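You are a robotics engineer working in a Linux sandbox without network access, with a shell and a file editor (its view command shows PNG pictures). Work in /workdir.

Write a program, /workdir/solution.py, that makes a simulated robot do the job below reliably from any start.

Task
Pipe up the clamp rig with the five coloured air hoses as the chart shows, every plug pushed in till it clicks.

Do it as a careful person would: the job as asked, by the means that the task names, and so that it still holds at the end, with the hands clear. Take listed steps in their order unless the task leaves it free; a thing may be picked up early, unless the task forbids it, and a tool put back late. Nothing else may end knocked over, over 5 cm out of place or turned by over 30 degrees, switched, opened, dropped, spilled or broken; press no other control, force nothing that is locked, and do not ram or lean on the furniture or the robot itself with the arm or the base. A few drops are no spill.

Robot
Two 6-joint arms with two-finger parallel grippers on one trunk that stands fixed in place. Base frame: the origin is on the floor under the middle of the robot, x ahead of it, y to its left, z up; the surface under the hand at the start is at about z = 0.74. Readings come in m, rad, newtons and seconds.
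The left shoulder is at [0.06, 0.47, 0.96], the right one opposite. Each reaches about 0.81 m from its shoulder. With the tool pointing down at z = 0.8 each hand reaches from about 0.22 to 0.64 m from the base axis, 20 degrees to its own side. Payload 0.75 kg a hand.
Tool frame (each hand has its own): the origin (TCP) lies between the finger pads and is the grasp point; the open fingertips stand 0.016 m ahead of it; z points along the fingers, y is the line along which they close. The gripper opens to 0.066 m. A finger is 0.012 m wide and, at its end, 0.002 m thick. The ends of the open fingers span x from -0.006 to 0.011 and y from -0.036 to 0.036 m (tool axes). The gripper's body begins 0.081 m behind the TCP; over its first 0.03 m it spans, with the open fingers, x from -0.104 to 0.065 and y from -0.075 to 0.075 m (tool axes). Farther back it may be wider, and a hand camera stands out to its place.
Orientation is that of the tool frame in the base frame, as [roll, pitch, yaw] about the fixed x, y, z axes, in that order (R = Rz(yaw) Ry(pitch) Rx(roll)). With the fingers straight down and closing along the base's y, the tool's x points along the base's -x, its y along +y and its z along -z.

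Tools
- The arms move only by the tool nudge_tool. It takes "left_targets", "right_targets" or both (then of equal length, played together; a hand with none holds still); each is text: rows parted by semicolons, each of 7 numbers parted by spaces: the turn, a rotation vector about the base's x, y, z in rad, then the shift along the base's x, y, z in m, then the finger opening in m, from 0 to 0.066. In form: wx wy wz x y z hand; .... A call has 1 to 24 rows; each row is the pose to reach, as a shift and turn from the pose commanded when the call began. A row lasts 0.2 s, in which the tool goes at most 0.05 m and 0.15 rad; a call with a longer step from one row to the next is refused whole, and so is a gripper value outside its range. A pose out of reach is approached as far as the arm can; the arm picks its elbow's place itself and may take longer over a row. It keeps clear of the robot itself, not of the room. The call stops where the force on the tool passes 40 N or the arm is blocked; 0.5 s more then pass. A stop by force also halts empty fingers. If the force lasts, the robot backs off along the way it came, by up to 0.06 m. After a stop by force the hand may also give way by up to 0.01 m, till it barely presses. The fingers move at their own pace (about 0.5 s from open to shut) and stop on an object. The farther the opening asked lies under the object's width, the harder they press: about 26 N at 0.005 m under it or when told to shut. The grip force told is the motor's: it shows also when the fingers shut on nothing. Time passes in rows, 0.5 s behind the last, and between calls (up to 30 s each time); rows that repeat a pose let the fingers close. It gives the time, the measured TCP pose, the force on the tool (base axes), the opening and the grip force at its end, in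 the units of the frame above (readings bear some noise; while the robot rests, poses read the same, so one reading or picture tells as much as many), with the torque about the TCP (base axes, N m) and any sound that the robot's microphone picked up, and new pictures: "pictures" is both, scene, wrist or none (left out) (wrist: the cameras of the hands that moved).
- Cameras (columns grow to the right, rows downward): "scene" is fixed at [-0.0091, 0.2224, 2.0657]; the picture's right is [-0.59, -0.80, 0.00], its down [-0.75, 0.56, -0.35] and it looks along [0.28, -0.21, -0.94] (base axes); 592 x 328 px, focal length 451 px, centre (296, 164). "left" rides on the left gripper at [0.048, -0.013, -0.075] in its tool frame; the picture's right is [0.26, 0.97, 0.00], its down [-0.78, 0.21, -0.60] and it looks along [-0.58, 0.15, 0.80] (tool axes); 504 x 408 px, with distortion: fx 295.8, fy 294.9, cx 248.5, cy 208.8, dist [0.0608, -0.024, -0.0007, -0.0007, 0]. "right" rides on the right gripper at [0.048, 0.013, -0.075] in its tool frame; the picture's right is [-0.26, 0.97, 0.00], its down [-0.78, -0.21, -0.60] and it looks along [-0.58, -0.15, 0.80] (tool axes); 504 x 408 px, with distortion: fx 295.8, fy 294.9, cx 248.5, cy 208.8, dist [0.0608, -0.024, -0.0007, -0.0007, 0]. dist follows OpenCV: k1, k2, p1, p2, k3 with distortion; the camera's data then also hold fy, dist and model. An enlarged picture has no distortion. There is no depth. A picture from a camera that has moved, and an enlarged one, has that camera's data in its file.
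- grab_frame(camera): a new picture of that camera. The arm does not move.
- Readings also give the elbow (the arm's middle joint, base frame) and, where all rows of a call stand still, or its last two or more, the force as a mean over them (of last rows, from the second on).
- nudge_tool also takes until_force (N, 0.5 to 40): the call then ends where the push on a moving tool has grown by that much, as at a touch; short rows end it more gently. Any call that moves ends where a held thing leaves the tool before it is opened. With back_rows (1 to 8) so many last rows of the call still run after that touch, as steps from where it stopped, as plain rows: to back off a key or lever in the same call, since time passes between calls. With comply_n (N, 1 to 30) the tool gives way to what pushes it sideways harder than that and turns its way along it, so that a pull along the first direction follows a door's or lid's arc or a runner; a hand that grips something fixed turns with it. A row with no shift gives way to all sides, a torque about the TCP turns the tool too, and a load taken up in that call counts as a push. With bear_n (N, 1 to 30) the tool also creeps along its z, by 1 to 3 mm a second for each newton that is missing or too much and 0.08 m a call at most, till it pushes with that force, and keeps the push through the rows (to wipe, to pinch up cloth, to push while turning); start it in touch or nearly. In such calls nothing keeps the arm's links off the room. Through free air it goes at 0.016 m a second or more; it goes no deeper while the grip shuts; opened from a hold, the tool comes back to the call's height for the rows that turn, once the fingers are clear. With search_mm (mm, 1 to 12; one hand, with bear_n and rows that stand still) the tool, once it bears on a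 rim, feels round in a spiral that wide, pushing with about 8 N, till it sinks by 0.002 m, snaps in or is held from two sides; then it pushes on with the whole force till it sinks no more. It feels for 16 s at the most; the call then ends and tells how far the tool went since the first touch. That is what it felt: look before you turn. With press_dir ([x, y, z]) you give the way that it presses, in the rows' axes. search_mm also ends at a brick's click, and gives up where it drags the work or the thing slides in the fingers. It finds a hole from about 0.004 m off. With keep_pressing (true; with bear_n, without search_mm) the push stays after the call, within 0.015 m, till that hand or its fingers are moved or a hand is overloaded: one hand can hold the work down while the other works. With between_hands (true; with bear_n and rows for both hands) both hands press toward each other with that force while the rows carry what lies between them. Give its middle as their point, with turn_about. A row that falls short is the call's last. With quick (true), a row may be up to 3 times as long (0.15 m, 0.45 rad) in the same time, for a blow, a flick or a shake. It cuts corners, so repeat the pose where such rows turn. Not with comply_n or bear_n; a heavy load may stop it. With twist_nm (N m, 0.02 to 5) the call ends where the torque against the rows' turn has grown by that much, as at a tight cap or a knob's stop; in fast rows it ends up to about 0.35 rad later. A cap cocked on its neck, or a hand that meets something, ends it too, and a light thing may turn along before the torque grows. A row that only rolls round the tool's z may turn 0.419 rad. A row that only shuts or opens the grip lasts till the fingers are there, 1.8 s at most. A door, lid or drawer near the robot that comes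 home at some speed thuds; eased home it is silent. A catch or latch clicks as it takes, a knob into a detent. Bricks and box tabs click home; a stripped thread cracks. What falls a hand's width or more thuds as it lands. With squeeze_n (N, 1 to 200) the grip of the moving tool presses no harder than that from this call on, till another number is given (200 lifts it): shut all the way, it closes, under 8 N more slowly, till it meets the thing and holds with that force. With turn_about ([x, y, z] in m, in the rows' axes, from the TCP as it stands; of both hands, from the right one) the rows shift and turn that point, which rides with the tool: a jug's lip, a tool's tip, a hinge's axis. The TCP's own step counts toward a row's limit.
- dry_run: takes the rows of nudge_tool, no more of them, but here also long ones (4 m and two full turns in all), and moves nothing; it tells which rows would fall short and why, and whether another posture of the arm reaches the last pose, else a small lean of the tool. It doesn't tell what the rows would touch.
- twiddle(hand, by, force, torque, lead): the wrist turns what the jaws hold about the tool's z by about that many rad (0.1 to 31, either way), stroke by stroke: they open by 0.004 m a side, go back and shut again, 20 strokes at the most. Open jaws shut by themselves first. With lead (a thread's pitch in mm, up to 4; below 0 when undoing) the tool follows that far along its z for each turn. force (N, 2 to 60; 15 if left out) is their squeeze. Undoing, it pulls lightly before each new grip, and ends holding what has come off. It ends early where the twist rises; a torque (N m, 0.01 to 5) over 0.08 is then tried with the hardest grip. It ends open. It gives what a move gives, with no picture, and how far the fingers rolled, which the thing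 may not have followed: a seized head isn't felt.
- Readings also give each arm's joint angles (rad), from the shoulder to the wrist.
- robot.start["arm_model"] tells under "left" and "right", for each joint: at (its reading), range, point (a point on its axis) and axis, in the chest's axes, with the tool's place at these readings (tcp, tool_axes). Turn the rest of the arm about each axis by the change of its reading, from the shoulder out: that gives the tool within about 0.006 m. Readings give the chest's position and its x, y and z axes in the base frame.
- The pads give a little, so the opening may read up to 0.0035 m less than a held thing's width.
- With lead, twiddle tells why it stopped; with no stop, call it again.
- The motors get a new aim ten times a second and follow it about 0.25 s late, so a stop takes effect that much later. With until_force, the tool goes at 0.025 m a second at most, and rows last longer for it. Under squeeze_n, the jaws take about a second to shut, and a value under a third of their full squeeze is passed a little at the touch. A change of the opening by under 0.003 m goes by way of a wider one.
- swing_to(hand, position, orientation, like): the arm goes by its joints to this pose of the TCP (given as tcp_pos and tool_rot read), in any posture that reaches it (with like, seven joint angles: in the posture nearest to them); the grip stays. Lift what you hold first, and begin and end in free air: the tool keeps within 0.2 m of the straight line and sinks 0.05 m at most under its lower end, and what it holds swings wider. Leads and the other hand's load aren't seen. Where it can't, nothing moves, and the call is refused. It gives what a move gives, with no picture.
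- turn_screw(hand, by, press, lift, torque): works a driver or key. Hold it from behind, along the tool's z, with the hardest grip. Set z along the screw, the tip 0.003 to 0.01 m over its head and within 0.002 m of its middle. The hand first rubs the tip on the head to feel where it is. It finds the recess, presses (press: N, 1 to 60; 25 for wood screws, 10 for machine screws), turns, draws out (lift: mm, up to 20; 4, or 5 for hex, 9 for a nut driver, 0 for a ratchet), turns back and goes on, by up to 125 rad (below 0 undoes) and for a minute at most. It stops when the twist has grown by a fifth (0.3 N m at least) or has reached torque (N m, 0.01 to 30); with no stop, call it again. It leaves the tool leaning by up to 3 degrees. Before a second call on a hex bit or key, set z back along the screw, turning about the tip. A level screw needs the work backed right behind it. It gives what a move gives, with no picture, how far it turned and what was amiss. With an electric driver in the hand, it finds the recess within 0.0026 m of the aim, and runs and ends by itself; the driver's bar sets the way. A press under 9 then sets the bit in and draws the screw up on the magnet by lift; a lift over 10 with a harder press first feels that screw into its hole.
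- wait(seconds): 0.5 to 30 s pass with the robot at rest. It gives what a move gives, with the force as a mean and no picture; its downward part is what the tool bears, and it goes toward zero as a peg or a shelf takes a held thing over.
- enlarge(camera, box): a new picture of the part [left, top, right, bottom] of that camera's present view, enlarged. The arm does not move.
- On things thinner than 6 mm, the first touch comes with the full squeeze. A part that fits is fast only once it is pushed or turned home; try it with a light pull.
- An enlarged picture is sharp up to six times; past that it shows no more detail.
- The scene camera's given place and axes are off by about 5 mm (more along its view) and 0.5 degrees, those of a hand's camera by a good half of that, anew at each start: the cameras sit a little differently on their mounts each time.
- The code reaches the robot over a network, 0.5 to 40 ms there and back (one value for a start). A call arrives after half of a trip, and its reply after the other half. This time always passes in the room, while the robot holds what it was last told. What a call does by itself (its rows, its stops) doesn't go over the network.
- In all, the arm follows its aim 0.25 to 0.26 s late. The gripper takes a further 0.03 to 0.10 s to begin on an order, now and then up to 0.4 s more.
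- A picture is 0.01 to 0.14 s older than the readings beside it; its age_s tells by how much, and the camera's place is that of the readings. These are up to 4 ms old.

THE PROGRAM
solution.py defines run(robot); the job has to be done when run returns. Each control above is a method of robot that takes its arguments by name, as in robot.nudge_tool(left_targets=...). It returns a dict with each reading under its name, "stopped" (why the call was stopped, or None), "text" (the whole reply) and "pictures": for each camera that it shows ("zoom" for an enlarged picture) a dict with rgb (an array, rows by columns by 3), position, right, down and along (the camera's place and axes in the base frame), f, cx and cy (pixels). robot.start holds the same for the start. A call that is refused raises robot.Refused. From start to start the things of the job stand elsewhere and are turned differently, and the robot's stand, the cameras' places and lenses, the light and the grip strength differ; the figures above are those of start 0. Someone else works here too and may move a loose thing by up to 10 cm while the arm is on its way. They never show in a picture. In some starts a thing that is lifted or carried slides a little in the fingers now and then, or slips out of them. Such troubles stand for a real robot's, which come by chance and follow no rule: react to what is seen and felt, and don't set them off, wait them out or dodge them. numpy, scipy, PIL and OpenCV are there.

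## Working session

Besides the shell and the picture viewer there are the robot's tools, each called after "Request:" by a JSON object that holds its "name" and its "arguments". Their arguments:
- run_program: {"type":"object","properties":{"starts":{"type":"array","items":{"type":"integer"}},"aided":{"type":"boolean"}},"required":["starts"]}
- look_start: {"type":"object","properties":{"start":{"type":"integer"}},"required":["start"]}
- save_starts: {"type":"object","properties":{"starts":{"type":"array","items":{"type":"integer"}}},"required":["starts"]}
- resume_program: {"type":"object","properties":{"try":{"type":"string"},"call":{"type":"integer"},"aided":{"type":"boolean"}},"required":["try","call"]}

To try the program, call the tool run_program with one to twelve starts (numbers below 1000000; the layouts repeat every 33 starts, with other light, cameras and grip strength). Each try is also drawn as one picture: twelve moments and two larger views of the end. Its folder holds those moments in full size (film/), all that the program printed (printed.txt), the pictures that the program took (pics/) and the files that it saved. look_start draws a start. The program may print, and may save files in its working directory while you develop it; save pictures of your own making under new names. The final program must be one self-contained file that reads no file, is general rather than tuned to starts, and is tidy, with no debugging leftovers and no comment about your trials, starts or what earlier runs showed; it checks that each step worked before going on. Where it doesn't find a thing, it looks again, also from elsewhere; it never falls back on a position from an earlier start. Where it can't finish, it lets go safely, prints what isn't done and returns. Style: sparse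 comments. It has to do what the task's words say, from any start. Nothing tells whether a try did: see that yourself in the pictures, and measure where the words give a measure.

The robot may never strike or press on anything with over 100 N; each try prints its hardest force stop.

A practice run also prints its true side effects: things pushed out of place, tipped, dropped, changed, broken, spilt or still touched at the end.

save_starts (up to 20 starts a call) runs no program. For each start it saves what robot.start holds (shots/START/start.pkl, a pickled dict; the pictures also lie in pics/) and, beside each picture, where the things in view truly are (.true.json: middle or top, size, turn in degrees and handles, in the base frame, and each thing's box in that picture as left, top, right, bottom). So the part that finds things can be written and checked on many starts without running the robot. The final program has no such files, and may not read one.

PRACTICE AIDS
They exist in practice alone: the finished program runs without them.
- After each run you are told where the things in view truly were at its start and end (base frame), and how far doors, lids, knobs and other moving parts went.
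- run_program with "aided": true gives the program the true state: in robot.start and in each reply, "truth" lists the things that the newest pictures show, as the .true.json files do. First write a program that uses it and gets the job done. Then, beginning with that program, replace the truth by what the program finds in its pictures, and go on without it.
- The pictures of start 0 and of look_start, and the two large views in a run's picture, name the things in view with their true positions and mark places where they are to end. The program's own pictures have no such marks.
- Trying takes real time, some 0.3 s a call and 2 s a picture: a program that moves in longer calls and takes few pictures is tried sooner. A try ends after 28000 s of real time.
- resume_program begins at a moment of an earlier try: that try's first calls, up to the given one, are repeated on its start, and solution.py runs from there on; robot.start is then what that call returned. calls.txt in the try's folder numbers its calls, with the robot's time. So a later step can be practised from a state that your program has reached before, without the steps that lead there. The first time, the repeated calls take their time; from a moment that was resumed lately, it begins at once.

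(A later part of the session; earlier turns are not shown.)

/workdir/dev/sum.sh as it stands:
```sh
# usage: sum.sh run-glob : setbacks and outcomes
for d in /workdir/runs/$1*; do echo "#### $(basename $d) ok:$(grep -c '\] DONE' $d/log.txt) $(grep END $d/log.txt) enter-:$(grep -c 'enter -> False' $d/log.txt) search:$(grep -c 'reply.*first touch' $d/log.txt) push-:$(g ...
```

Request:
{"name": "run_program", "arguments": {"starts": [60,66,62,76,90,97,74,77,92,70], "aided": true}}

```text
start 60: the program ran to its end; ended at 921 s after 533 calls; force stops 0; side effects: none; picture: runs/032_start60/film.png
truly, at the start (base frame, m): red air hose middle [0.466, -0.26, 0.744]; red hose plug middle [0.368, -0.305, 0.747], turned -158.0 degrees; red hose plug middle [0.352, -0.266, 0.747], turned -159.0 degrees; blue air hose middle [0.416, 0.391, 0.744]; blue hose plug middle [0.319, 0.335, 0.747], turned -162.0 degrees; blue hose plug middle [0.306, 0.375, 0.747], turned -160.0 degrees; yellow air hose middle [0.406, -0.466, 0.744]; yellow hose plug middle [0.294, -0.477, 0.747], turned 175.0 degrees; yellow hose plug middle [0.298, -0.435, 0.747], turned 176.0 degrees; green air hose middle [0.353, 0.232, 0.744]; green hose plug middle [0.253, 0.181, 0.747], turned -165.0 degrees; green hose plug middle [0.242, 0.221, 0.747], turned -163.0 degrees; white air hose middle [0.243, -0.156, 0.744]; white hose plug middle [0.242, -0.044, 0.747], turned 102.0 degrees; hose chart middle [0.652, -0.006, 0.873], turned -96.0 degrees
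truly, at the end (base frame, m): red air hose middle [0.472, 0.042, 0.913]; red hose plug middle [0.468, 0.012, 0.8], turned 61.0 degrees; red hose plug middle [0.468, 0.096, 0.811], turned -91.0 degrees; blue air hose middle [0.424, -0.015, 0.904]; blue hose plug middle [0.468, -0.037, 0.8], turned 92.0 degrees; blue hose plug middle [0.36, -0.016, 0.801], turned -77.0 degrees; yellow air hose middle [0.408, -0.023, 0.897]; yellow hose plug middle [0.36, 0.037, 0.8], turned 109.0 degrees; yellow hose plug middle [0.468, -0.085, 0.8], turned 69.0 degrees; green air hose middle [0.42, -0.111, 0.908]; green hose plug middle [0.468, -0.133, 0.8], turned 99.0 degrees; white air hose middle [0.41, -0.157, 0.901]; white hose plug middle [0.36, -0.162, 0.8], turned 160.0 degrees; white hose plug middle [0.467, -0.181, 0.8], turned 99.0 degrees

start 66: the program ran to its end; ended at 900 s after 533 calls; force stops 0; side effects: none; picture: runs/032_start66/film.png
truly, at the start (base frame, m): red air hose middle [0.536, -0.268, 0.744]; red hose plug middle [0.44, -0.326, 0.748], turned -154.0 degrees; red hose plug middle [0.425, -0.287, 0.747], turned -158.0 degrees; blue air hose middle [0.495, 0.279, 0.744]; blue hose plug middle [0.389, 0.313, 0.747], turned 151.0 degrees; blue hose plug middle [0.408, 0.35, 0.747], turned 153.0 degrees; yellow air hose middle [0.399, -0.344, 0.744]; yellow hose plug middle [0.295, -0.336, 0.747], turned -180.0 degrees; yellow hose plug middle [0.296, -0.294, 0.748], turned 178.0 degrees; green air hose middle [0.418, 0.157, 0.744]; green hose plug middle [0.305, 0.175, 0.747], turned 146.0 degrees; green hose plug middle [0.329, 0.209, 0.747], turned 144.0 degrees; white air hose middle [0.271, -0.177, 0.744]; white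 hose plug middle [0.25, -0.067, 0.747], turned 89.0 degrees; white hose plug middle [0.292, -0.067, 0.747], turned 91.0 degrees
truly, at the end (base frame, m): red air hose middle [0.526, 0.046, 0.913]; red hose plug middle [0.518, 0.011, 0.8], turned 33.0 degrees; red hose plug middle [0.518, 0.095, 0.81], turned -95.0 degrees; blue air hose middle [0.472, -0.004, 0.897]; blue hose plug middle [0.518, -0.037, 0.8], turned 84.0 degrees; blue hose plug middle [0.41, -0.017, 0.8], turned -77.0 degrees; yellow air hose middle [0.478, -0.008, 0.894]; yellow hose plug middle [0.41, 0.037, 0.8], turned 79.0 degrees; yellow hose plug middle [0.518, -0.085, 0.8], turned 65.0 degrees; green air hose middle [0.463, -0.092, 0.9]; green hose plug middle [0.518, -0.133, 0.8], turned 86.0 degrees; green hose plug middle [0.41, -0.107, 0.801], turned -19.0 degrees; white air hose middle [0.462, -0.153, 0.899]; white hose plug middle [0.411, -0.162, 0.8], turned -179.0 degrees; white hose plug middle [0.517, -0.181, 0.8], turned 56.0 degrees

start 62: the program ran to its end; ended at 1221 s after 704 calls; force stops 0; side effects: none; picture: runs/032_start62/film.png
truly, at the start (base frame, m): red air hose middle [0.497, -0.197, 0.746]; red hose plug middle [0.39, -0.18, 0.748], turned -178.0 degrees; red hose plug middle [0.399, -0.152, 0.75], turned -46.0 degrees; blue air hose middle [0.502, 0.494, 0.744]; blue hose plug middle [0.405, 0.439, 0.747], turned -162.0 degrees; blue hose plug middle [0.392, 0.478, 0.747], turned -160.0 degrees; yellow air hose middle [0.407, -0.307, 0.744]; yellow hose plug middle [0.309, -0.365, 0.747], turned -157.0 degrees; yellow hose plug middle [0.3, -0.333, 0.747], turned -152.0 degrees; green air hose middle [0.375, 0.245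, 0.744]; green hose plug middle [0.274, 0.197, 0.748], turned 168.0 degrees; green hose plug middle [0.285, 0.238, 0.747], turned 163.0 degrees; white air hose middle [0.249, -0.002, 0.744]; white hose plug middle [0.271, 0.108, 0.747], turned 66.0 degrees; white hose plug middle [0.31, 0.092, 0.747], turned 68.0 degrees
truly, at the end (base frame, m): red air hose middle [0.508, 0.153, 0.91]; red hose plug middle [0.518, 0.111, 0.8], turned -133.0 degrees; red hose plug middle [0.518, 0.195, 0.81], turned -37.0 degrees; blue air hose middle [0.471, 0.079, 0.906]; blue hose plug middle [0.518, 0.063, 0.8], turned 59.0 degrees; blue hose plug middle [0.41, 0.083, 0.8], turned -31.0 degrees; yellow air hose middle [0.449, 0.067, 0.891]; yellow hose plug middle [0.41, 0.137, 0.8], turned 114.0 degrees; yellow hose plug middle [0.518, 0.015, 0.8], turned 74.0 degrees; green air hose middle [0.452, 0.015, 0.891]; green hose plug middle [0.518, -0.033, 0.8], turned 77.0 degrees; white air hose middle [0.469, -0.061, 0.908]; white hose plug middle [0.518, -0.081, 0.8], turned 97.0 degrees; white hose plug middle [0.41, -0.061, 0.8], turned -7.0 degrees

start 76: the program ran to its end; ended at 1378 s after 677 calls; force stops 0; side effects: none; picture: runs/032_start76/film.png
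truly, at the start (base frame, m): red air hose middle [0.354, -0.262, 0.745]; red hose plug middle [0.323, -0.231, 0.748], turned 33.0 degrees; red hose plug middle [0.301, -0.198, 0.748], turned -143.0 degrees; blue air hose middle [0.404, 0.253, 0.751]; blue hose plug middle [0.331, 0.335, 0.748], turned -58.0 degrees; blue hose plug middle [0.347, 0.347, 0.747], turned 134.0 degrees; yellow air hose middle [0.534, -0.408, 0.744]; yellow hose plug middle [0.433, -0.458, 0.747], turned -165.0 degrees; yellow hose plug middle [0.422, -0.417, 0.747], turned -164.0 degrees; green air hose middle [0.376, 0.249, 0.746]; green hose plug middle [0.301, 0.168, 0.748], turned 131.0 degrees; green hose plug middle [0.283, 0.189, 0.748], turned 145.0 degrees; white air hose middle [0.281, -0.169, 0.744]; white hose plug middle [0.269, -0.085, 0.747], turned 79.0 degrees; white hose plug middle [0.31, -0.094, 0.747], turned 83.0 degrees; hose chart middle [0.751, -0.164, 0.873], turned -87.0 degrees
truly, at the end (base frame, m): red air hose middle [0.559, 0.02, 0.828]; red hose plug middle [0.518, 0.011, 0.8], turned 76.0 degrees; red hose plug middle [0.518, 0.095, 0.81], turned -74.0 degrees; blue air hose middle [0.457, -0.017, 0.906]; blue hose plug middle [0.41, -0.017, 0.8], turned -80.0 degrees; blue hose plug middle [0.518, -0.037, 0.8], turned -127.0 degrees; yellow air hose middle [0.469, -0.017, 0.898]; yellow hose plug middle [0.41, 0.037, 0.8], turned 111.0 degrees; yellow hose plug middle [0.518, -0.085, 0.8], turned 67.0 degrees; green air hose middle [0.471, -0.109, 0.907]; green hose plug middle [0.518, -0.133, 0.8], turned 81.0 degrees; green hose plug middle [0.41, -0.107, 0.8], turned -17.0 degrees; white air hose middle [0.47, -0.157, 0.871]; white hose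 plug middle [0.41, -0.162, 0.8], turned 127.0 degrees; white hose plug middle [0.518, -0.181, 0.801], turned 44.0 degrees

start 90: the program ran to its end; ended at 1120 s after 609 calls; force stops 0; side effects: none; picture: runs/032_start90/film.png
truly, at the start (base frame, m): red air hose middle [0.345, -0.28, 0.744]; red hose plug middle [0.24, -0.318, 0.747], turned -171.0 degrees; red hose plug middle [0.233, -0.276, 0.747], turned -170.0 degrees; blue air hose middle [0.412, 0.393, 0.744]; blue hose plug middle [0.317, 0.333, 0.747], turned -160.0 degrees; blue hose plug middle [0.302, 0.372, 0.747], turned -158.0 degrees; yellow air hose middle [0.344, -0.485, 0.744]; yellow hose plug middle [0.235, -0.458, 0.747], turned 156.0 degrees; yellow hose plug middle [0.252, -0.42, 0.747], turned 156.0 degrees; green air hose middle [0.464, 0.201, 0.744]; green hose plug middle [0.361, 0.2, 0.747], turned 163.0 degrees; green hose plug middle [0.373, 0.24, 0.747], turned 158.0 degrees; white air hose middle [0.276, -0.01, 0.744]; white hose plug middle [0.233, 0.088, 0.747], turned 112.0 degrees; white hose plug middle [0.272, 0.104, 0.747], turned 112.0 degrees; hose chart middle [0.651, 0.057, 0.873], turned -78.0 degrees
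truly, at the end (base frame, m): red air hose middle [0.476, 0.05, 0.914]; red hose plug middle [0.468, 0.011, 0.8], turned 27.0 degrees; red hose plug middle [0.468, 0.095, 0.81], turned -42.0 degrees; blue air hose middle [0.422, -0.015, 0.904]; blue hose plug middle [0.468, -0.037, 0.8], turned 96.0 degrees; blue hose plug middle [0.36, -0.016, 0.8], turned -82.0 degrees; yellow air hose middle [0.432, -0.016, 0.897]; yellow hose plug middle [0.468, -0.085, 0.8], turned 66.0 degrees; yellow hose plug middle [0.36, 0.037, 0.8], turned -112.0 degrees; green air hose middle [0.429, -0.158, 0.831]; green hose plug middle [0.36, -0.108, 0.8], turned -13.0 degrees; green hose plug middle [0.468, -0.133, 0.8], turned -134.0 degrees; white air hose middle [0.407, -0.164, 0.906]; white hose plug middle [0.36, -0.162, 0.8], turned -145.0 degrees; white hose plug middle [0.468, -0.181, 0.8], turned -85.0 degrees

start 97: the program ran to its end; ended at 2962 s after 1337 calls; force stops 9, the hardest at 63 N; side effects: none; picture: runs/032_start97/film.png
truly, at the start (base frame, m): red air hose middle [0.505, -0.323, 0.744]; red hose plug middle [0.395, -0.304, 0.747], turned 159.0 degrees; red hose plug middle [0.41, -0.264, 0.747], turned 160.0 degrees; blue air hose middle [0.527, 0.265, 0.75]; blue hose plug middle [0.43, 0.309, 0.749], turned 43.0 degrees; yellow air hose middle [0.478, -0.469, 0.744]; yellow hose plug middle [0.369, -0.444, 0.747], turned 156.0 degrees; yellow hose plug middle [0.386, -0.405, 0.747], turned 157.0 degrees; green air hose middle [0.561, 0.26, 0.747]; green hose plug middle [0.472, 0.195, 0.748], turned 125.0 degrees; green hose plug middle [0.463, 0.21, 0.748], turned 101.0 degrees; white air hose middle [0.372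, -0.152, 0.744]; white hose plug middle [0.319, -0.059, 0.747], turned 119.0 degrees; white hose plug middle [0.356, -0.039, 0.747], turned 118.0 degrees
truly, at the end (base frame, m): red air hose middle [0.573, 0.045, 0.914]; red hose plug middle [0.568, 0.011, 0.8], turned 23.0 degrees; red hose plug middle [0.567, 0.095, 0.81], turned -87.0 degrees; blue air hose middle [0.513, -0.024, 0.908]; blue hose plug middle [0.568, -0.037, 0.8], turned 99.0 degrees; blue hose plug middle [0.46, -0.017, 0.8], turned 101.0 degrees; yellow air hose middle [0.531, -0.015, 0.898]; yellow hose plug middle [0.568, -0.085, 0.8], turned 64.0 degrees; yellow hose plug middle [0.46, 0.037, 0.8], turned -100.0 degrees; green air hose middle [0.52, -0.111, 0.907]; green hose plug middle [0.568, -0.133, 0.8], turned 81.0 degrees; green hose plug middle [0.46, -0.107, 0.801], turned -16.0 degrees; white air hose middle [0.522, -0.196, 0.901]; white hose plug middle [0.568, -0.181, 0.8], turned 44.0 degrees; white hose plug middle [0.46, -0.162, 0.8], turned -20.0 degrees

start 74: the program ran to its end; ended at 1410 s after 684 calls; force stops 0; side effects: none; picture: runs/032_start74/film.png
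truly, at the start (base frame, m): red air hose middle [0.374, -0.255, 0.744]; red hose plug middle [0.271, -0.234, 0.747], turned 170.0 degrees; red hose plug middle [0.279, -0.192, 0.747], turned 169.0 degrees; blue air hose middle [0.5, 0.351, 0.744]; blue hose plug middle [0.41, 0.285, 0.747], turned -155.0 degrees; blue hose plug middle [0.392, 0.323, 0.747], turned -154.0 degrees; yellow air hose middle [0.491, -0.365, 0.744]; yellow hose plug middle [0.384, -0.4, 0.747], turned -173.0 degrees; yellow hose plug middle [0.379, -0.358, 0.747], turned -172.0 degrees; green air hose middle [0.392, 0.154, 0.746]; green hose plug middle [0.294, 0.116, 0.747], turned 101.0 degrees; green hose plug middle [0.319, 0.149, 0.748], turned -39.0 degrees; white air hose middle [0.318, -0.099, 0.744]; white hose plug middle [0.272, 0.003, 0.747], turned 102.0 degrees; white hose plug middle [0.313, 0.013, 0.747], turned 104.0 degrees
truly, at the end (base frame, m): red air hose middle [0.509, 0.036, 0.911]; red hose plug middle [0.518, 0.011, 0.8], turned 9.0 degrees; red hose plug middle [0.518, 0.095, 0.811], turned -74.0 degrees; blue air hose middle [0.476, -0.017, 0.904]; blue hose plug middle [0.518, -0.037, 0.8], turned 90.0 degrees; blue hose plug middle [0.411, -0.017, 0.801], turned -70.0 degrees; yellow air hose middle [0.451, -0.036, 0.886]; yellow hose plug middle [0.41, 0.037, 0.8], turned 88.0 degrees; yellow hose plug middle [0.518, -0.085, 0.8], turned 67.0 degrees; green air hose middle [0.47, -0.091, 0.885]; green hose plug middle [0.517, -0.133, 0.8], turned -136.0 degrees; green hose plug middle [0.41, -0.108, 0.8], turned -14.0 degrees; white air hose middle [0.465, -0.166, 0.908]; white hose plug middle [0.517, -0.181, 0.8], turned 59.0 degrees; white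 hose plug middle [0.411, -0.162, 0.8], turned 80.0 degrees

start 77: the program ran to its end; ended at 869 s after 521 calls; force stops 0; side effects: none; picture: runs/032_start77/film.png
truly, at the start (base frame, m): red air hose middle [0.419, -0.26, 0.744]; red hose plug middle [0.308, -0.271, 0.747], turned 175.0 degrees; red hose plug middle [0.312, -0.229, 0.747], turned 175.0 degrees; blue air hose middle [0.591, 0.259, 0.744]; blue hose plug middle [0.48, 0.245, 0.747], turned 175.0 degrees; blue hose plug middle [0.483, 0.287, 0.747], turned 177.0 degrees; yellow air hose middle [0.526, -0.389, 0.744]; yellow hose plug middle [0.417, -0.417, 0.747], turned -177.0 degrees; yellow hose plug middle [0.415, -0.375, 0.747], turned -176.0 degrees; green air hose middle [0.425, 0.141, 0.744]; green hose plug middle [0.316, 0.114, 0.748], turned 161.0 degrees; green hose plug middle [0.333, 0.152, 0.747], turned 154.0 degrees; white air hose middle [0.296, -0.103, 0.744]; white hose plug middle [0.32, 0.006, 0.747], turned 65.0 degrees; white hose plug middle [0.358, -0.01, 0.747], turned 67.0 degrees
truly, at the end (base frame, m): red air hose middle [0.573, 0.046, 0.914]; red hose plug middle [0.568, 0.011, 0.8], turned 22.0 degrees; red hose plug middle [0.568, 0.095, 0.81], turned -76.0 degrees; blue air hose middle [0.515, -0.019, 0.903]; blue hose plug middle [0.568, -0.037, 0.8], turned 101.0 degrees; blue hose plug middle [0.46, -0.017, 0.8], turned -19.0 degrees; yellow air hose middle [0.52, -0.011, 0.9]; yellow hose plug middle [0.461, 0.037, 0.8], turned 118.0 degrees; yellow hose plug middle [0.567, -0.085, 0.8], turned 66.0 degrees; green air hose middle [0.507, -0.077, 0.885]; green hose plug middle [0.568, -0.133, 0.8], turned 68.0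 degrees; green hose plug middle [0.46, -0.107, 0.8], turned -13.0 degrees; white air hose middle [0.511, -0.169, 0.9]; white hose plug middle [0.46, -0.162, 0.8], turned 137.0 degrees; white hose plug middle [0.567, -0.181, 0.8], turned 81.0 degrees

start 92: the program ran to its end; ended at 902 s after 527 calls; force stops 0; side effects: none; picture: runs/032_start92/film.png
truly, at the start (base frame, m): red air hose middle [0.392, -0.213, 0.752]; red hose plug middle [0.293, -0.24, 0.748], turned 174.0 degrees; red hose plug middle [0.279, -0.201, 0.747], turned -157.0 degrees; blue air hose middle [0.522, 0.282, 0.744]; blue hose plug middle [0.411, 0.265, 0.747], turned 177.0 degrees; blue hose plug middle [0.413, 0.307, 0.747], turned 179.0 degrees; yellow air hose middle [0.42, -0.453, 0.744]; yellow hose plug middle [0.309, -0.442, 0.747], turned 164.0 degrees; yellow hose plug middle [0.32, -0.402, 0.747], turned 165.0 degrees; green air hose middle [0.365, 0.146, 0.744]; green hose plug middle [0.272, 0.095, 0.748], turned 160.0 degrees; green hose plug middle [0.287, 0.134, 0.747], turned 154.0 degrees; white air hose middle [0.285, -0.162, 0.749]; white hose plug middle [0.267, -0.053, 0.747], turned 81.0 degrees; white hose plug middle [0.309, -0.054, 0.748], turned 86.0 degrees; hose chart middle [0.688, 0.041, 0.873], turned -79.0 degrees
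truly, at the end (base frame, m): red air hose middle [0.537, 0.065, 0.904]; red hose plug middle [0.518, 0.095, 0.81], turned 89.0 degrees; red hose plug middle [0.518, 0.011, 0.8], turned 49.0 degrees; blue air hose middle [0.472, -0.015, 0.905]; blue hose plug middle [0.518, -0.037, 0.8], turned 91.0 degrees; blue hose plug middle [0.41, -0.017, 0.8], turned -69.0 degrees; yellow air hose middle [0.446, -0.032, 0.889]; yellow hose plug middle [0.41, 0.037, 0.8], turned 107.0 degrees; yellow hose plug middle [0.517, -0.085, 0.8], turned 66.0 degrees; green air hose middle [0.451, -0.077, 0.884]; green hose plug middle [0.518, -0.133, 0.8], turned 65.0 degrees; green hose plug middle [0.41, -0.108, 0.8], turned -12.0 degrees; white air hose middle [0.469, -0.179, 0.907]; white hose plug middle [0.518, -0.181, 0.8], turned 52.0 degrees; white hose plug middle [0.41, -0.162, 0.8], turned 71.0 degrees

start 70: the program ran to its end; ended at 1066 s after 615 calls; force stops 0; side effects: none; picture: runs/032_start70/film.png
truly, at the start (base frame, m): red air hose middle [0.374, -0.295, 0.744]; red hose plug middle [0.268, -0.258, 0.747], turned 150.0 degrees; red hose plug middle [0.288, -0.224, 0.748], turned 91.0 degrees; blue air hose middle [0.381, 0.27, 0.744]; blue hose plug middle [0.27, 0.295, 0.747], turned 150.0 degrees; blue hose plug middle [0.291, 0.332, 0.747], turned 149.0 degrees; yellow air hose middle [0.444, -0.44, 0.744]; yellow hose plug middle [0.332, -0.428, 0.747], turned 163.0 degrees; yellow hose plug middle [0.344, -0.388, 0.747], turned 164.0 degrees; green air hose middle [0.557, 0.206, 0.744]; green hose plug middle [0.447, 0.184, 0.747], turned -180.0 degrees; green hose plug middle [0.447, 0.226, 0.747], turned 170.0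 degrees; white air hose middle [0.287, -0.173, 0.744]; white hose plug middle [0.281, -0.078, 0.747], turned 73.0 degrees; white hose plug middle [0.321, -0.09, 0.747], turned 68.0 degrees; hose chart middle [0.771, -0.114, 0.873], turned -90.0 degrees
truly, at the end (base frame, m): red air hose middle [0.524, 0.052, 0.914]; red hose plug middle [0.518, 0.011, 0.8], turned 74.0 degrees; red hose plug middle [0.518, 0.096, 0.81], turned -40.0 degrees; blue air hose middle [0.469, -0.008, 0.9]; blue hose plug middle [0.518, -0.037, 0.8], turned 84.0 degrees; blue hose plug middle [0.41, -0.017, 0.8], turned -80.0 degrees; yellow air hose middle [0.46, -0.021, 0.897]; yellow hose plug middle [0.41, 0.037, 0.801], turned 108.0 degrees; yellow hose plug middle [0.518, -0.084, 0.8], turned 73.0 degrees; green air hose middle [0.47, -0.109, 0.907]; green hose plug middle [0.518, -0.132, 0.8], turned 98.0 degrees; green hose plug middle [0.41, -0.107, 0.8], turned -12.0 degrees; white air hose middle [0.45, -0.175, 0.893]; white hose plug middle [0.518, -0.181, 0.8], turned 69.0 degrees; white hose plug middle [0.41, -0.162, 0.8], turned 104.0 degrees
```

```bash
cd /workdir; rm -rf src_032; cp -r src src_032; sh dev/sum.sh 032 150
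```

```text
#### 032_start60 ok:5 [533] END 920.9 enter-:1 search:0 push-:0
#### 032_start62 ok:5 [704] END 1221.3 enter-:6 search:0 push-:1
[106] red hose: the plug in the right hand hangs its hose so that the far plug can't be gripped
[254] red hose: the plug in the left hand didn't click into port S
[668] white hose: the white plug didn't go into port D
#### 032_start66 ok:5 [533] END 899.5 enter-:1 search:0 push-:0
#### 032_start70 ok:5 [615] END 1065.5 enter-:3 search:0 push-:0
[426] white hose:  row 8 (right hand): the held thing left the tool; the commanded pose is now the measured one
#### 032_start74 ok:5 [684] END 1410.0 enter-:2 search:0 push-:0
[405] green hose: the plug in the left hand hangs its hose so that the far plug can't be gripped
#### 032_start76 ok:5 [677] END 1377.5 enter-:3 search:0 push-:0
[105] red hose: the plug in the left hand is not held
[601] white hose: the plug in the right hand has to be laid down better
#### 032_start77 ok:5 [521] END 868.6 enter-:1 search:0 push-:0
#### 032_start90 ok:5 [609] END 1119.8 enter-:1 search:0 push-:0
[417] white hose: the plug in the left hand has to be laid down better
[535] white hose: the plug in the right hand has to be laid down better
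#### 032_start92 ok:5 [527] END 901.8 enter-:2 search:0 push-:0
#### 032_start97 ok:13 [1337] END 2962.5 enter-:4 search:0 push-:0
3 [493] white hose: no loose white plug was found that can be gripped
[607] white hose: the plug in the right hand is not held
2 [656] white hose: no loose white plug was found that can be gripped
[746] white hose:  row 3 (right hand): the force on the tool passed its limit at 40 N (the readings are from after the stop); the commanded pose is no
3 [751] white hose:  row 4 (right hand): the force on the tool passed its limit at 40 N (the readings are from after the stop); the commanded pose is no
[765] FAILED white 1573.3 [[0.568, -0.181, 0.8], [0.604, -0.198, 0.777]]
[788] white hose:  row 3 (right hand): the force on the tool passed its limit at 47 N (the readings are from after the stop); the commanded pose is no
[791] white hose:  row 3 (right hand): the force on the tool passed its limit at 63 N (the readings are from after the stop); the commanded pose is no
8 [832] white hose: no loose white plug was found that can be gripped
[1138] FAILED white 2577.0 [[0.568, -0.181, 0.8], [0.602, -0.197, 0.781]]
[1189] white hose: no loose white plug was found that can be gripped
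```

```bash
cd /workdir && cat dev/rg.sh; sh dev/rg.sh 032_start97 380 500 170 | grep -v "tip \[\|head pan\|tip run" | head -70
```

```text
# usage: rg.sh run lo hi : full log between calls
awk -v lo=$2 -v hi=$3 '{n=$1; gsub(/[\[\]]/,"",n); if (n+0>=lo && n+0<=hi) print}' /workdir/runs/$1*/log.txt | grep -v "None ..stops so far\|None ..head pan[^h]*$" | sed 's/np.float64//g; s/  */ /g' | cut -c1-${4:-150}
[381] socket [-0.2 0.3 -0.1]
[391] enter -> True C [-0.5 0.6 -5.6] [2.6, 0.9, 6.0] 10
[397] reply nudge_tool None ['heard: snap']
[398] push -> True C [ -2.1 1.2 -11.7] [-3.4, 10.8, 13.8] 7
[403] DONE green 656.6 [[0.568, -0.133, 0.8], [0.46, -0.107, 0.801]]
[403] == ('fetch', ['white', ['4', 'D']]) t 656.6 cpu 164
[403] find white 1 | [435.9 337. 766.5] tilt 90 az -114 s=0.28 | [425. 301.5 754.7] tilt 144 az -134 s=0.19 | [377.4 560.8 765.6] tilt 106 az 127 s=0.17
[403] find white 1 | [644.5 98. 742.3] tilt 41 az 85 s=0.33 | [328.3 -8.6 778.6] tilt 89 az -148 s=0.29 | [469.3 13.3 751.2] tilt 52 az 148 s=0.26
[403] find white 1 | [ 487.7 -576.9 746.4] tilt 49 az 83 s=0.15
[403] find white 1 | [ 592.4 -167.2 735.8] tilt 18 az 123 s=0.32 | [474.9 3.9 738.6] tilt 24 az -55 s=0.28 | [557.1 -98.4 748. ] tilt 75 az 127 s=0.28
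[403] find white 1 | [358.4 -36.5 742.1] tilt 81 az 114 s=0.70 | [319.5 -57.9 744.5] tilt 77 az 117 s=0.69 | [613.4 69.2 784.7] tilt 128 az 62 s=0.31
[407] find white 2 | [355.2 -39.7 749.7] tilt 89 az 118 s=0.64 err [-0.8 -0.7 2.7] ttilt 90 | [318.8 -59.2 749.3] tilt 88 az 118 s=0.60 err [-0.2 -0.2 2.3] ttilt 90
[407] cost None
[407] take right side [-0.17 -0.06 0.98] 50.0
[410] refind [321.1 -60.2 746.4] tilt 89 az 118 s=0.63 err [ 2.1 -1.2 -0.6] ttilt 90 moved [ 2.4 -1. -3. ]
[412] refind [321.5 -58.9 748.5] tilt 89 az 118 s=0.66 err [2.5 0.1 1.5] ttilt 90 moved [0.3 1.3 2.2]
[415] close_in [ 0.3 0.2 -0.5] [ 1. 1. -1. 1. -1. 0.]
[419] == ('hand_over', ['white', ['4', 'D']]) t 702.6 cpu 186
[426] find white 2 | [ 347.4 -149.4 917.5] tilt 20 az 164 s=0.39 err [ 8.4 -12.4 -2.5] ttilt 22
[426] find white 2 | [ 347.4 -149.4 917.5] tilt 20 az 164 s=0.39 err [ 8.4 -12.4 -2.5] ttilt 22 | [ 336.8 -290.8 935.2] tilt 92 az 12 s=0.17 err [ -2.2 -153.8 15.2] ttilt
[426] hanging [ 347.7 -149.6 917.8] tilt 20 az 166 s=0.39 err [ 8.7 -12.6 -2.2] ttilt 22
[426] cost 0.21
[426] take left side [-0.47 0.85 0.24] 50.0
[428] refind [ 339.8 -137.9 922.6] tilt 18 az 178 s=0.59 err [ 0.8 -0.9 2.6] ttilt 22 moved [-7.9 11.8 4.8]
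[430] refind [ 338.7 -138.1 918.6] tilt 22 az 165 s=0.65 err [-0.3 -1.1 -1.4] ttilt 22 moved [-1.1 -0.2 -3.9]
[434] close_in [-0.6 1.6 0.6] [ 0. 1. -1. -1. -1. 0.]
[437] == ('insert', ['white', ['4', 'D']]) t 747.1 cpu 205
[437] share [('right', '4', (-125.6)), ('left', 'D', (143.2))]
[440] viewpoints 8 [0. 0. 0.]
[442] socket [-1.9 0.5 0.3]
[448] enter -> True 4 [-1.1 -0.3 -5.4] [-0.7, 1.0, 7.0] 6
[453] reply nudge_tool None ['heard: snap']
[454] push -> True 4 [ -1.6 -1.4 -12.6] [-4.3, -2.8, 15.4] 6
[458] == ('pass_on', ['white']) t 779.1 cpu 210
[459] put_down left 13.2
[459] standing 5 [ 376. -130.9 746. ]
[468] == ('fetch', ['white', ['D']]) t 799.5 cpu 214
[468] find white 1 | [ 628.4 -163.7 720.3] tilt 11 az 167 s=0.39 err [ 60.4 17.3 -79.7] ttilt 1 | [ 399.3 -143.3 745.3] tilt 126 az -165 s=0.39 err [-11.7 2.7 -17.7] ttil
[468] find white 1 | [ 415.5 -146.7 738.8] tilt 40 az 162 s=0.49 err [ 4.5 -0.7 -24.2] ttilt 27 | [ 578.7 -145.5 747. ] tilt 37 az -61 s=0.48 err [ 10.7 35.5 -53. ] ttilt
[472] find white 2 | [ 559.1 -184.6 798.1] tilt 67 az -171 s=0.28 err [-8.9 -3.6 -1.9] ttilt 1 | [ 537.4 -109.8 789.6] tilt 101 az 110 s=0.25 err [-30.6 71.2 -10.4] ttilt
[477] find white 2 | [ 554.5 -146.7 776.7] tilt 44 az -54 s=0.22 err [-13.5 34.3 -23.3] ttilt 1 | [ 457.4 -178.5 774.3] tilt 49 az -108 s=0.20 err [-110.6 2.5 -25.7] ttil
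[482] find white 2 | [459.9 -25.5 776. ] tilt 64 az -42 s=0.22 err [-108.1 155.5 -24. ] ttilt 1 | [ 455.7 -177.4 776.1] tilt 41 az -101 s=0.21 err [-112.3 3.6 -23.9] ttil
[487] find white 2 | [ 566.4 -183.6 804.9] tilt 6 az 27 s=0.45 err [-1.6 -2.6 4.9] ttilt 1 | [ 577.2 -187.3 793.4] tilt 21 az 70 s=0.27 err [ 9.2 -6.3 -6.6] ttilt 1 | [ 5
[492] find white 2 | [432.6 17.9 775.7] tilt 53 az -108 s=0.21 err [-170.4 209.9 -1.3] ttilt 26 | [455.4 -27.4 778.3] tilt 60 az -49 s=0.16 err [-147.6 164.6 1.3] ttilt 2
[493] PRINT white hose: no loose white plug was found that can be gripped
[493] == ('recover', 'no loose white plug was found that can be gripped') t 872.6 cpu 246
[493] == ('fetch', ['white', ['D']]) t 872.6 cpu 246
```

```bash
cd /workdir && sh dev/rg.sh 032_start97 590 800 200 | grep -v "tip \[\|head pan\|tip run\|  find" | head -70
```

```text
[593] find white 1 | [506.1 638. 754.1] tilt 43 az 115 s=0.19 err [-61.9 819. -45.9] ttilt 1 | [499.5 622.4 799.9] tilt 85 az 68 s=0.18 err [-68.5 803.4 -0.1] ttilt 1
[593] find white 1 | [329.7 161.3 828.9] tilt 69 az -41 s=0.24 err [-238.3 342.3 28.9] ttilt 1 | [337. 174.9 854.9] tilt 83 az -51 s=0.22 err [-231. 355.9 54.9] ttilt 1 | [298.3 151.4 775.6] tilt 67 a
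[593] find white 1 | [ 560.1 -162.7 820.9] tilt 13 az -59 s=0.47 err [-7.9 18.3 20.9] ttilt 1 | [ 605.6 -232.7 766.2] tilt 30 az -111 s=0.43 err [ 2.6 -36.7 -11.8] ttilt 27 | [635.9 -89.3 724.1] tilt 
[593] find white 1 | [609.1 103.8 745. ] tilt 95 az -90 s=0.19 err [ 41.1 284.8 -55. ] ttilt 1 | [552.1 93.3 867.6] tilt 108 az -98 s=0.18 err [-15.9 274.3 67.6] ttilt 1
[593] find white 1 | [ 482.5 -506.9 843.9] tilt 72 az 98 s=0.16 err [ -85.5 -325.9 43.9] ttilt 1
[593] find white 1 | [ 587.7 -170.4 784.4] tilt 6 az -25 s=0.51 err [ 19.7 10.6 -15.6] ttilt 1 | [ 597.9 -167.9 784.6] tilt 101 az 9 s=0.36 err [-5.1 28.1 6.6] ttilt 27 | [ 650.1 -148.3 741.8] tilt 10
[593] find white 1 | [612.2 49.9 792.8] tilt 150 az -48 s=0.30 err [ 44.2 230.9 -7.2] ttilt 1 | [219.1 -45.7 745.3] tilt 90 az -133 s=0.23 err [-348.9 135.3 -54.7] ttilt 1 | [220.2 -56.3 754.4] tilt 7
[593] find white 1 | [ 591.6 -187.4 828.1] tilt 110 az -8 s=0.42 err [23.6 -6.4 28.1] ttilt 1 | [ 595.5 -190.5 769.9] tilt 25 az 114 s=0.38 err [-7.5 5.5 -8.1] ttilt 27 | [ 621.7 -189.3 745.3] tilt 91
[593] find white 1 | [ 788.7 -187.6 732.7] tilt 64 az -17 s=0.55 err [185.7 8.4 -45.3] ttilt 27 | [ 806.1 -182.8 784.4] tilt 48 az -27 s=0.46 err [203.1 13.2 6.4] ttilt 27 | [542.6 -69. 799.8] tilt 11
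[597] find white 2 | [ 604.1 -198. 776.2] tilt 28 az -1 s=0.40 err [ 1.1 -2. -1.8] ttilt 27 | [ 606.5 -157.6 759. ] tilt 44 az 100 s=0.33 err [ 3.5 38.4 -19. ] ttilt 27 | [ 587.6 -160.7 772. ] tilt 71
[597] cost None
[597] take right side [ 0.51 -0.81 0.3 ] 56.0
[599] refind [ 603.2 -198.9 773.5] tilt 28 az -6 s=0.63 err [ 0.2 -2.9 -4.5] ttilt 27 moved [-0.3 0.3 -4. ]
[601] refind [ 602.2 -199.8 775.7] tilt 26 az -2 s=0.75 err [-0.8 -3.8 -2.3] ttilt 27 moved [-1. -0.8 2.2]
[603] close_in [ 2.6 -0.1 -9. ] [ 1. 1. 0. 0. -1. -0.]
[606] close_in [ 1.6 -0.8 -10.3] [ 1. 1. 0. 1. -1. -1.]
[607] PRINT white hose: the plug in the right hand is not held
[607] == ('recover', 'the plug in the right hand is not held') t 1175.1 cpu 381
[607] put_down right 0.0
[611] == ('fetch', ['white', ['D']]) t 1183.8 cpu 381
[631] find white 1 | [296.4 350.2 793.6] tilt 71 az -135 s=0.29 err [-271.6 531.2 -6.4] ttilt 1 | [305.5 357.1 811. ] tilt 67 az -64 s=0.19 err [-262.5 538.1 11. ] ttilt 1 | [292.3 296.2 812.2] tilt 7
[631] find white 1 | [457.5 32.5 753.3] tilt 52 az 55 s=0.21 err [-110.5 213.5 -46.7] ttilt 1 | [504.8 207.6 817.5] tilt 78 az 22 s=0.19 err [-63.2 388.6 17.5] ttilt 1 | [536.3 224.3 736.4] tilt 67 az
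[631] find white 1 | [ 541.7 -139.5 838.4] tilt 16 az -46 s=0.49 err [-26.3 41.5 38.4] ttilt 1 | [444.5 50.7 792.7] tilt 46 az 59 s=0.25 err [-123.5 231.7 -7.3] ttilt 1 | [549.9 -77.6 869.7] tilt 116 
[631] find white 1 | [645.3 81.8 824.4] tilt 35 az -157 s=0.26 err [ 77.3 262.8 24.4] ttilt 1 | [541.8 41.4 846.4] tilt 20 az 160 s=0.25 err [-26.2 222.4 46.4] ttilt 1 | [564.6 79. 778.5] tilt 126 az 
[631] find white 1 | [ 305.5 -384.6 846.7] tilt 79 az 150 s=0.22 err [-262.5 -203.6 46.7] ttilt 1 | [ 276.6 -667.2 741.4] tilt 44 az 173 s=0.22 err [-291.4 -486.2 -58.6] ttilt 1 | [ 578.1 -669.6 735.2
[631] find white 1 | [ 454.7 -176.3 753.9] tilt 98 az -88 s=0.31 err [-113.3 4.7 -46.1] ttilt 1 | [ 449.6 -180.3 788.6] tilt 55 az -106 s=0.29 err [-118.4 0.7 -11.4] ttilt 1 | [ 535.9 -291.6 790.2] ti
[631] find white 1 | [186.3 -64.1 734.8] tilt 99 az -133 s=0.26 err [-381.7 116.9 -65.2] ttilt 1 | [595.9 68.2 781.4] tilt 47 az -60 s=0.24 err [ 27.9 249.2 -18.6] ttilt 1 | [188. -71. 753.9] tilt 96 
[631] find white 1 | [ 811.9 -179.2 837.4] tilt 35 az -8 s=0.32 err [208.9 13.8 62.4] ttilt 27 | [ 445.4 -190.5 808.3] tilt 63 az -105 s=0.29 err [-122.6 -9.5 8.3] ttilt 1 | [ 461. -186.3 751.1] tilt 
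[631] find white 1 | [ 795.5 -185.2 740. ] tilt 68 az -13 s=0.54 err [192.5 7.8 -35. ] ttilt 27 | [ 606.4 -155.8 738.8] tilt 80 az 31 s=0.44 err [ 3.4 37.2 -36.2] ttilt 27 | [ 460.2 -185.3 787.8] tilt
[635] find white 2 | [ 837.5 -192.4 812.7] tilt 91 az -70 s=0.28 err [234.5 0.6 37.7] ttilt 27 | [ 945.8 -181.3 805.1] tilt 90 az -82 s=0.26 err [342.8 11.7 30.1] ttilt 27 | [ 848.6 -122. 781.7] tilt 
[640] find white 2 | [ 567.2 -182.9 804.8] tilt 2 az -32 s=0.44 err [-0.8 -1.9 4.8] ttilt 1 | [ 605.6 -181.4 817.4] tilt 134 az -1 s=0.27 err [37.6 -0.4 17.4] ttilt 1 | [ 599.5 -154.9 781.1] tilt 152 
[645] find white 2 | [ 558.4 -183.8 800. ] tilt 74 az -177 s=0.31 err [-9.6 -2.8 -0. ] ttilt 1 | [ 581.9 -175.7 784.1] tilt 17 az -64 s=0.29 err [ 13.9 5.3 -15.9] ttilt 1 | [ 770.5 -187. 768.8] tilt 7
[650] find white 2 | [ 575.9 -173.5 841.1] tilt 155 az 52 s=0.25 err [ 7.9 7.5 41.1] ttilt 1 | [ 623.1 -191.2 729.9] tilt 116 az -73 s=0.22 err [ 20.1 1.8 -45.1] ttilt 27 | [ 750.9 -259.2 782. ] tilt 
[656] PRINT white hose: no loose white plug was found that can be gripped
[656] == ('recover', 'no loose white plug was found that can be gripped') t 1311.0 cpu 439
[656] == ('fetch', ['white', ['D']]) t 1311.0 cpu 439
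[676] find white 1 | [416.1 502.8 879.4] tilt 81 az 112 s=0.17 err [-151.9 683.8 79.4] ttilt 1 | [270.3 318.2 737.1] tilt 76 az -94 s=0.15 err [-297.7 499.2 -62.9] ttilt 1
[676] find white 1 | [271.3 132.9 742.5] tilt 87 az 166 s=0.30 err [-296.7 313.9 -57.5] ttilt 1 | [518.3 64.1 839.5] tilt 106 az 78 s=0.26 err [-49.7 245.1 39.5] ttilt 1 | [292.3 159.7 842.2] tilt 62 
[676] find white 1 | [ 585.6 -209.6 780.2] tilt 6 az -89 s=0.37 err [-17.4 -16.6 5.2] ttilt 27 | [ 619.6 -250. 738.1] tilt 28 az -106 s=0.37 err [ 16.6 -57. -36.9] ttilt 27 | [ 447.9 -150.9 778.2] til
[676] find white 1 | [548.9 91.2 810.9] tilt 144 az -36 s=0.25 err [-19.1 272.2 10.9] ttilt 1 | [ 709.4 -111.7 818.6] tilt 56 az 12 s=0.16 err [106.4 81.3 43.6] ttilt 27
[676] find white 1 | [ 541.8 -632.2 787.1] tilt 83 az 3 s=0.16 err [ -61.2 -439.2 12.1] ttilt 27
[676] find white 1 | [ 552.5 -181.4 807.2] tilt 65 az -165 s=0.48 err [-15.5 -0.4 7.2] ttilt 1 | [ 613.8 -154.3 757.1] tilt 32 az 93 s=0.44 err [ 10.8 38.7 -17.9] ttilt 27 | [ 596.2 -167. 792.3] tilt 
[676] find white 1 | [ 456. -196.6 764.5] tilt 123 az -114 s=0.38 err [-112. -15.6 -35.5] ttilt 1 | [632.7 21.2 783.8] tilt 140 az 64 s=0.34 err [ 64.7 202.2 -16.2] ttilt 1 | [601.6 10.4 809.1] tilt 1
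[676] find white 1 | [ 802.3 -194.3 830.3] tilt 17 az 112 s=0.36 err [199.3 -1.3 55.3] ttilt 27 | [ 578.5 -171.4 841.9] tilt 96 az 5 s=0.35 err [10.5 9.6 41.9] ttilt 1 | [ 453.2 -186.5 802. ] tilt 47 
[676] find white 1 | [ 777. -183. 743.5] tilt 61 az -11 s=0.54 err [174. 10. -31.5] ttilt 27 | [ 805.6 -174.7 843.4] tilt 50 az 66 s=0.47 err [202.6 18.3 68.4] ttilt 27 | [ 791.3 -216.8 739.7] tilt 47
[680] find white 2 | [ 566. -178.1 800.3] tilt 59 az 125 s=0.25 err [-2. 2.9 0.3] ttilt 1 | [ 538.3 -117.7 783. ] tilt 69 az 117 s=0.22 err [-29.7 63.3 -17. ] ttilt 1 | [ 589.9 -162.5 766.9] tilt 11 a
[685] find white 2 | [ 854. -186.6 733.9] tilt 43 az 72 s=0.37 err [250. 10.4 -42.1] ttilt 28 | [ 861.3 -177.6 803.5] tilt 42 az 77 s=0.28 err [257.3 19.4 27.5] ttilt 28 | [ 833.4 -193.3 822. ] tilt 9
[690] find white 2 | [ 784.5 -164.7 752.2] tilt 73 az 4 s=0.28 err [180.5 31.3 -23.8] ttilt 28 | [ 561.5 -188.1 799.3] tilt 23 az -133 s=0.22 err [-6.5 -7.1 -0.7] ttilt 0 | [ 753. -263.4 810.9] tilt 1
[695] find white 2 | [538. -70.4 836.6] tilt 54 az 154 s=0.15 err [-66. 125.6 60.6] ttilt 28
[696] PRINT white hose: no loose white plug was found that can be gripped
[696] == ('recover', 'no loose white plug was found that can be gripped') t 1428.5 cpu 488
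[696] == ('fetch', ['white', ['D']]) t 1428.5 cpu 488
[716] find white 1 | [483.1 658. 745.7] tilt 98 az 70 s=0.19 err [-84.9 839. -54.3] ttilt 0 | [474.1 641.7 754.8] tilt 41 az 110 s=0.18 err [-93.9 822.7 -45.2] ttilt 0 | [330.9 400.3 854.2] tilt 114 a
[716] find white 1 | [548.6 268.8 791. ] tilt 94 az 29 s=0.18 err [-19.4 449.8 -9. ] ttilt 0 | [457.6 20. 744.8] tilt 36 az 38 s=0.18 err [-110.4 201. -55.2] ttilt 0
[716] find white 1 | [ 646.9 -293. 722. ] tilt 25 az -113 s=0.45 err [ 42.9 -97. -54. ] ttilt 28 | [ 600.4 -156.2 777.1] tilt 45 az -88 s=0.31 err [-3.6 39.8 1.1] ttilt 28 | [562.4 4.9 760.5] tilt 16 
[716] find white 1 | [660.2 68.2 806.8] tilt 45 az -157 s=0.24 err [ 92.2 249.2 6.8] ttilt 0 | [812.8 271.2 847.7] tilt 115 az 51 s=0.21 err [244.8 452.2 47.7] ttilt 0 | [629.9 134.6 747.5] tilt 50 az
[716] find white 1 | [ 320.1 -364.3 866.1] tilt 105 az 172 s=0.17 err [-247.9 -183.3 66.1] ttilt 0 | [ 517. -569.3 750.5] tilt 19 az 26 s=0.16 err [ -87. -373.3 -25.5] ttilt 28 | [ 487.2 -537.7 760.7]
[716] find white 1 | [ 581.6 -170.7 792.4] tilt 12 az 62 s=0.50 err [13.6 10.3 -7.6] ttilt 0 | [ 524.8 -202.5 809.5] tilt 50 az -48 s=0.31 err [-43.2 -21.5 9.5] ttilt 0 | [ 441.7 -188. 800.8] tilt 67 
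[716] find white 1 | [203.6 -48.2 744.4] tilt 85 az -142 s=0.23 err [-364.4 132.8 -55.6] ttilt 0 | [205.1 -50.2 762.7] tilt 99 az -141 s=0.22 err [-362.9 130.8 -37.3] ttilt 0 | [402.4 -39.3 746.3] til
[716] find white 1 | [ 611.6 -180.8 799. ] tilt 86 az 13 s=0.44 err [ 7.6 15.2 23. ] ttilt 28 | [ 639.4 -188.5 728.6] tilt 45 az 110 s=0.42 err [ 35.4 7.5 -47.4] ttilt 28 | [ 615.9 -192.1 763.6] tilt 
[716] find white 1 | [ 620.2 -135.6 727.3] tilt 97 az 52 s=0.50 err [ 16.2 60.4 -48.7] ttilt 28 | [ 807. -184.9 789.7] tilt 51 az -26 s=0.45 err [203. 11.1 13.7] ttilt 28 | [ 590.1 -174. 826.6] tilt 7
[720] find white 2 | [ 568.2 -182.6 799.5] tilt 3 az 23 s=0.51 err [ 0.2 -1.6 -0.5] ttilt 0 | [ 589.5 -177.4 777.6] tilt 15 az 74 s=0.27 err [-14.5 18.6 1.6] ttilt 28 | [ 543.4 -173.9 774.5] tilt 30 a
[725] find white 2 | [ 815. -171.5 742.7] tilt 88 az -22 s=0.30 err [211. 24.5 -33.3] ttilt 28 | [ 788.9 -144.6 747.8] tilt 75 az 13 s=0.28 err [184.9 51.4 -28.2] ttilt 28 | [ 793.5 -175.7 757.5] tilt
[730] find white 2 | [ 585.4 -191.6 801.1] tilt 53 az -37 s=0.26 err [ 17.4 -10.6 1.1] ttilt 0 | [ 621.7 -179.1 717.7] tilt 34 az -21 s=0.25 err [ 17.7 18.9 -59.3] ttilt 28 | [ 537.9 -116.5 784.3] til
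[735] find white 2 | [ 607.3 -200.5 776.5] tilt 30 az -5 s=0.53 err [ 3.3 -2.5 -0.5] ttilt 28 | [ 587.7 -164.7 808.2] tilt 79 az 46 s=0.30 err [19.7 16.3 8.2] ttilt 0 | [ 634.2 -178.9 726.3] tilt 92 a
[735] cost None
[735] take right side [ 0.32 -0.91 0.25] 63.0
[737] refind [ 603.9 -201.1 775.7] tilt 29 az -8 s=0.69 err [-0.1 -3.1 -1.3] ttilt 28 moved [-3.4 -0.7 -0.1]
[739] refind [ 602.5 -201.7 774.9] tilt 28 az -4 s=0.72 err [-1.5 -3.7 -2.1] ttilt 28 moved [-1.3 -0.6 -0.8]
[743] close_in [ 4.1 -3. -4.8] [ 1. 1. -0. 1. -1. -0.]
```

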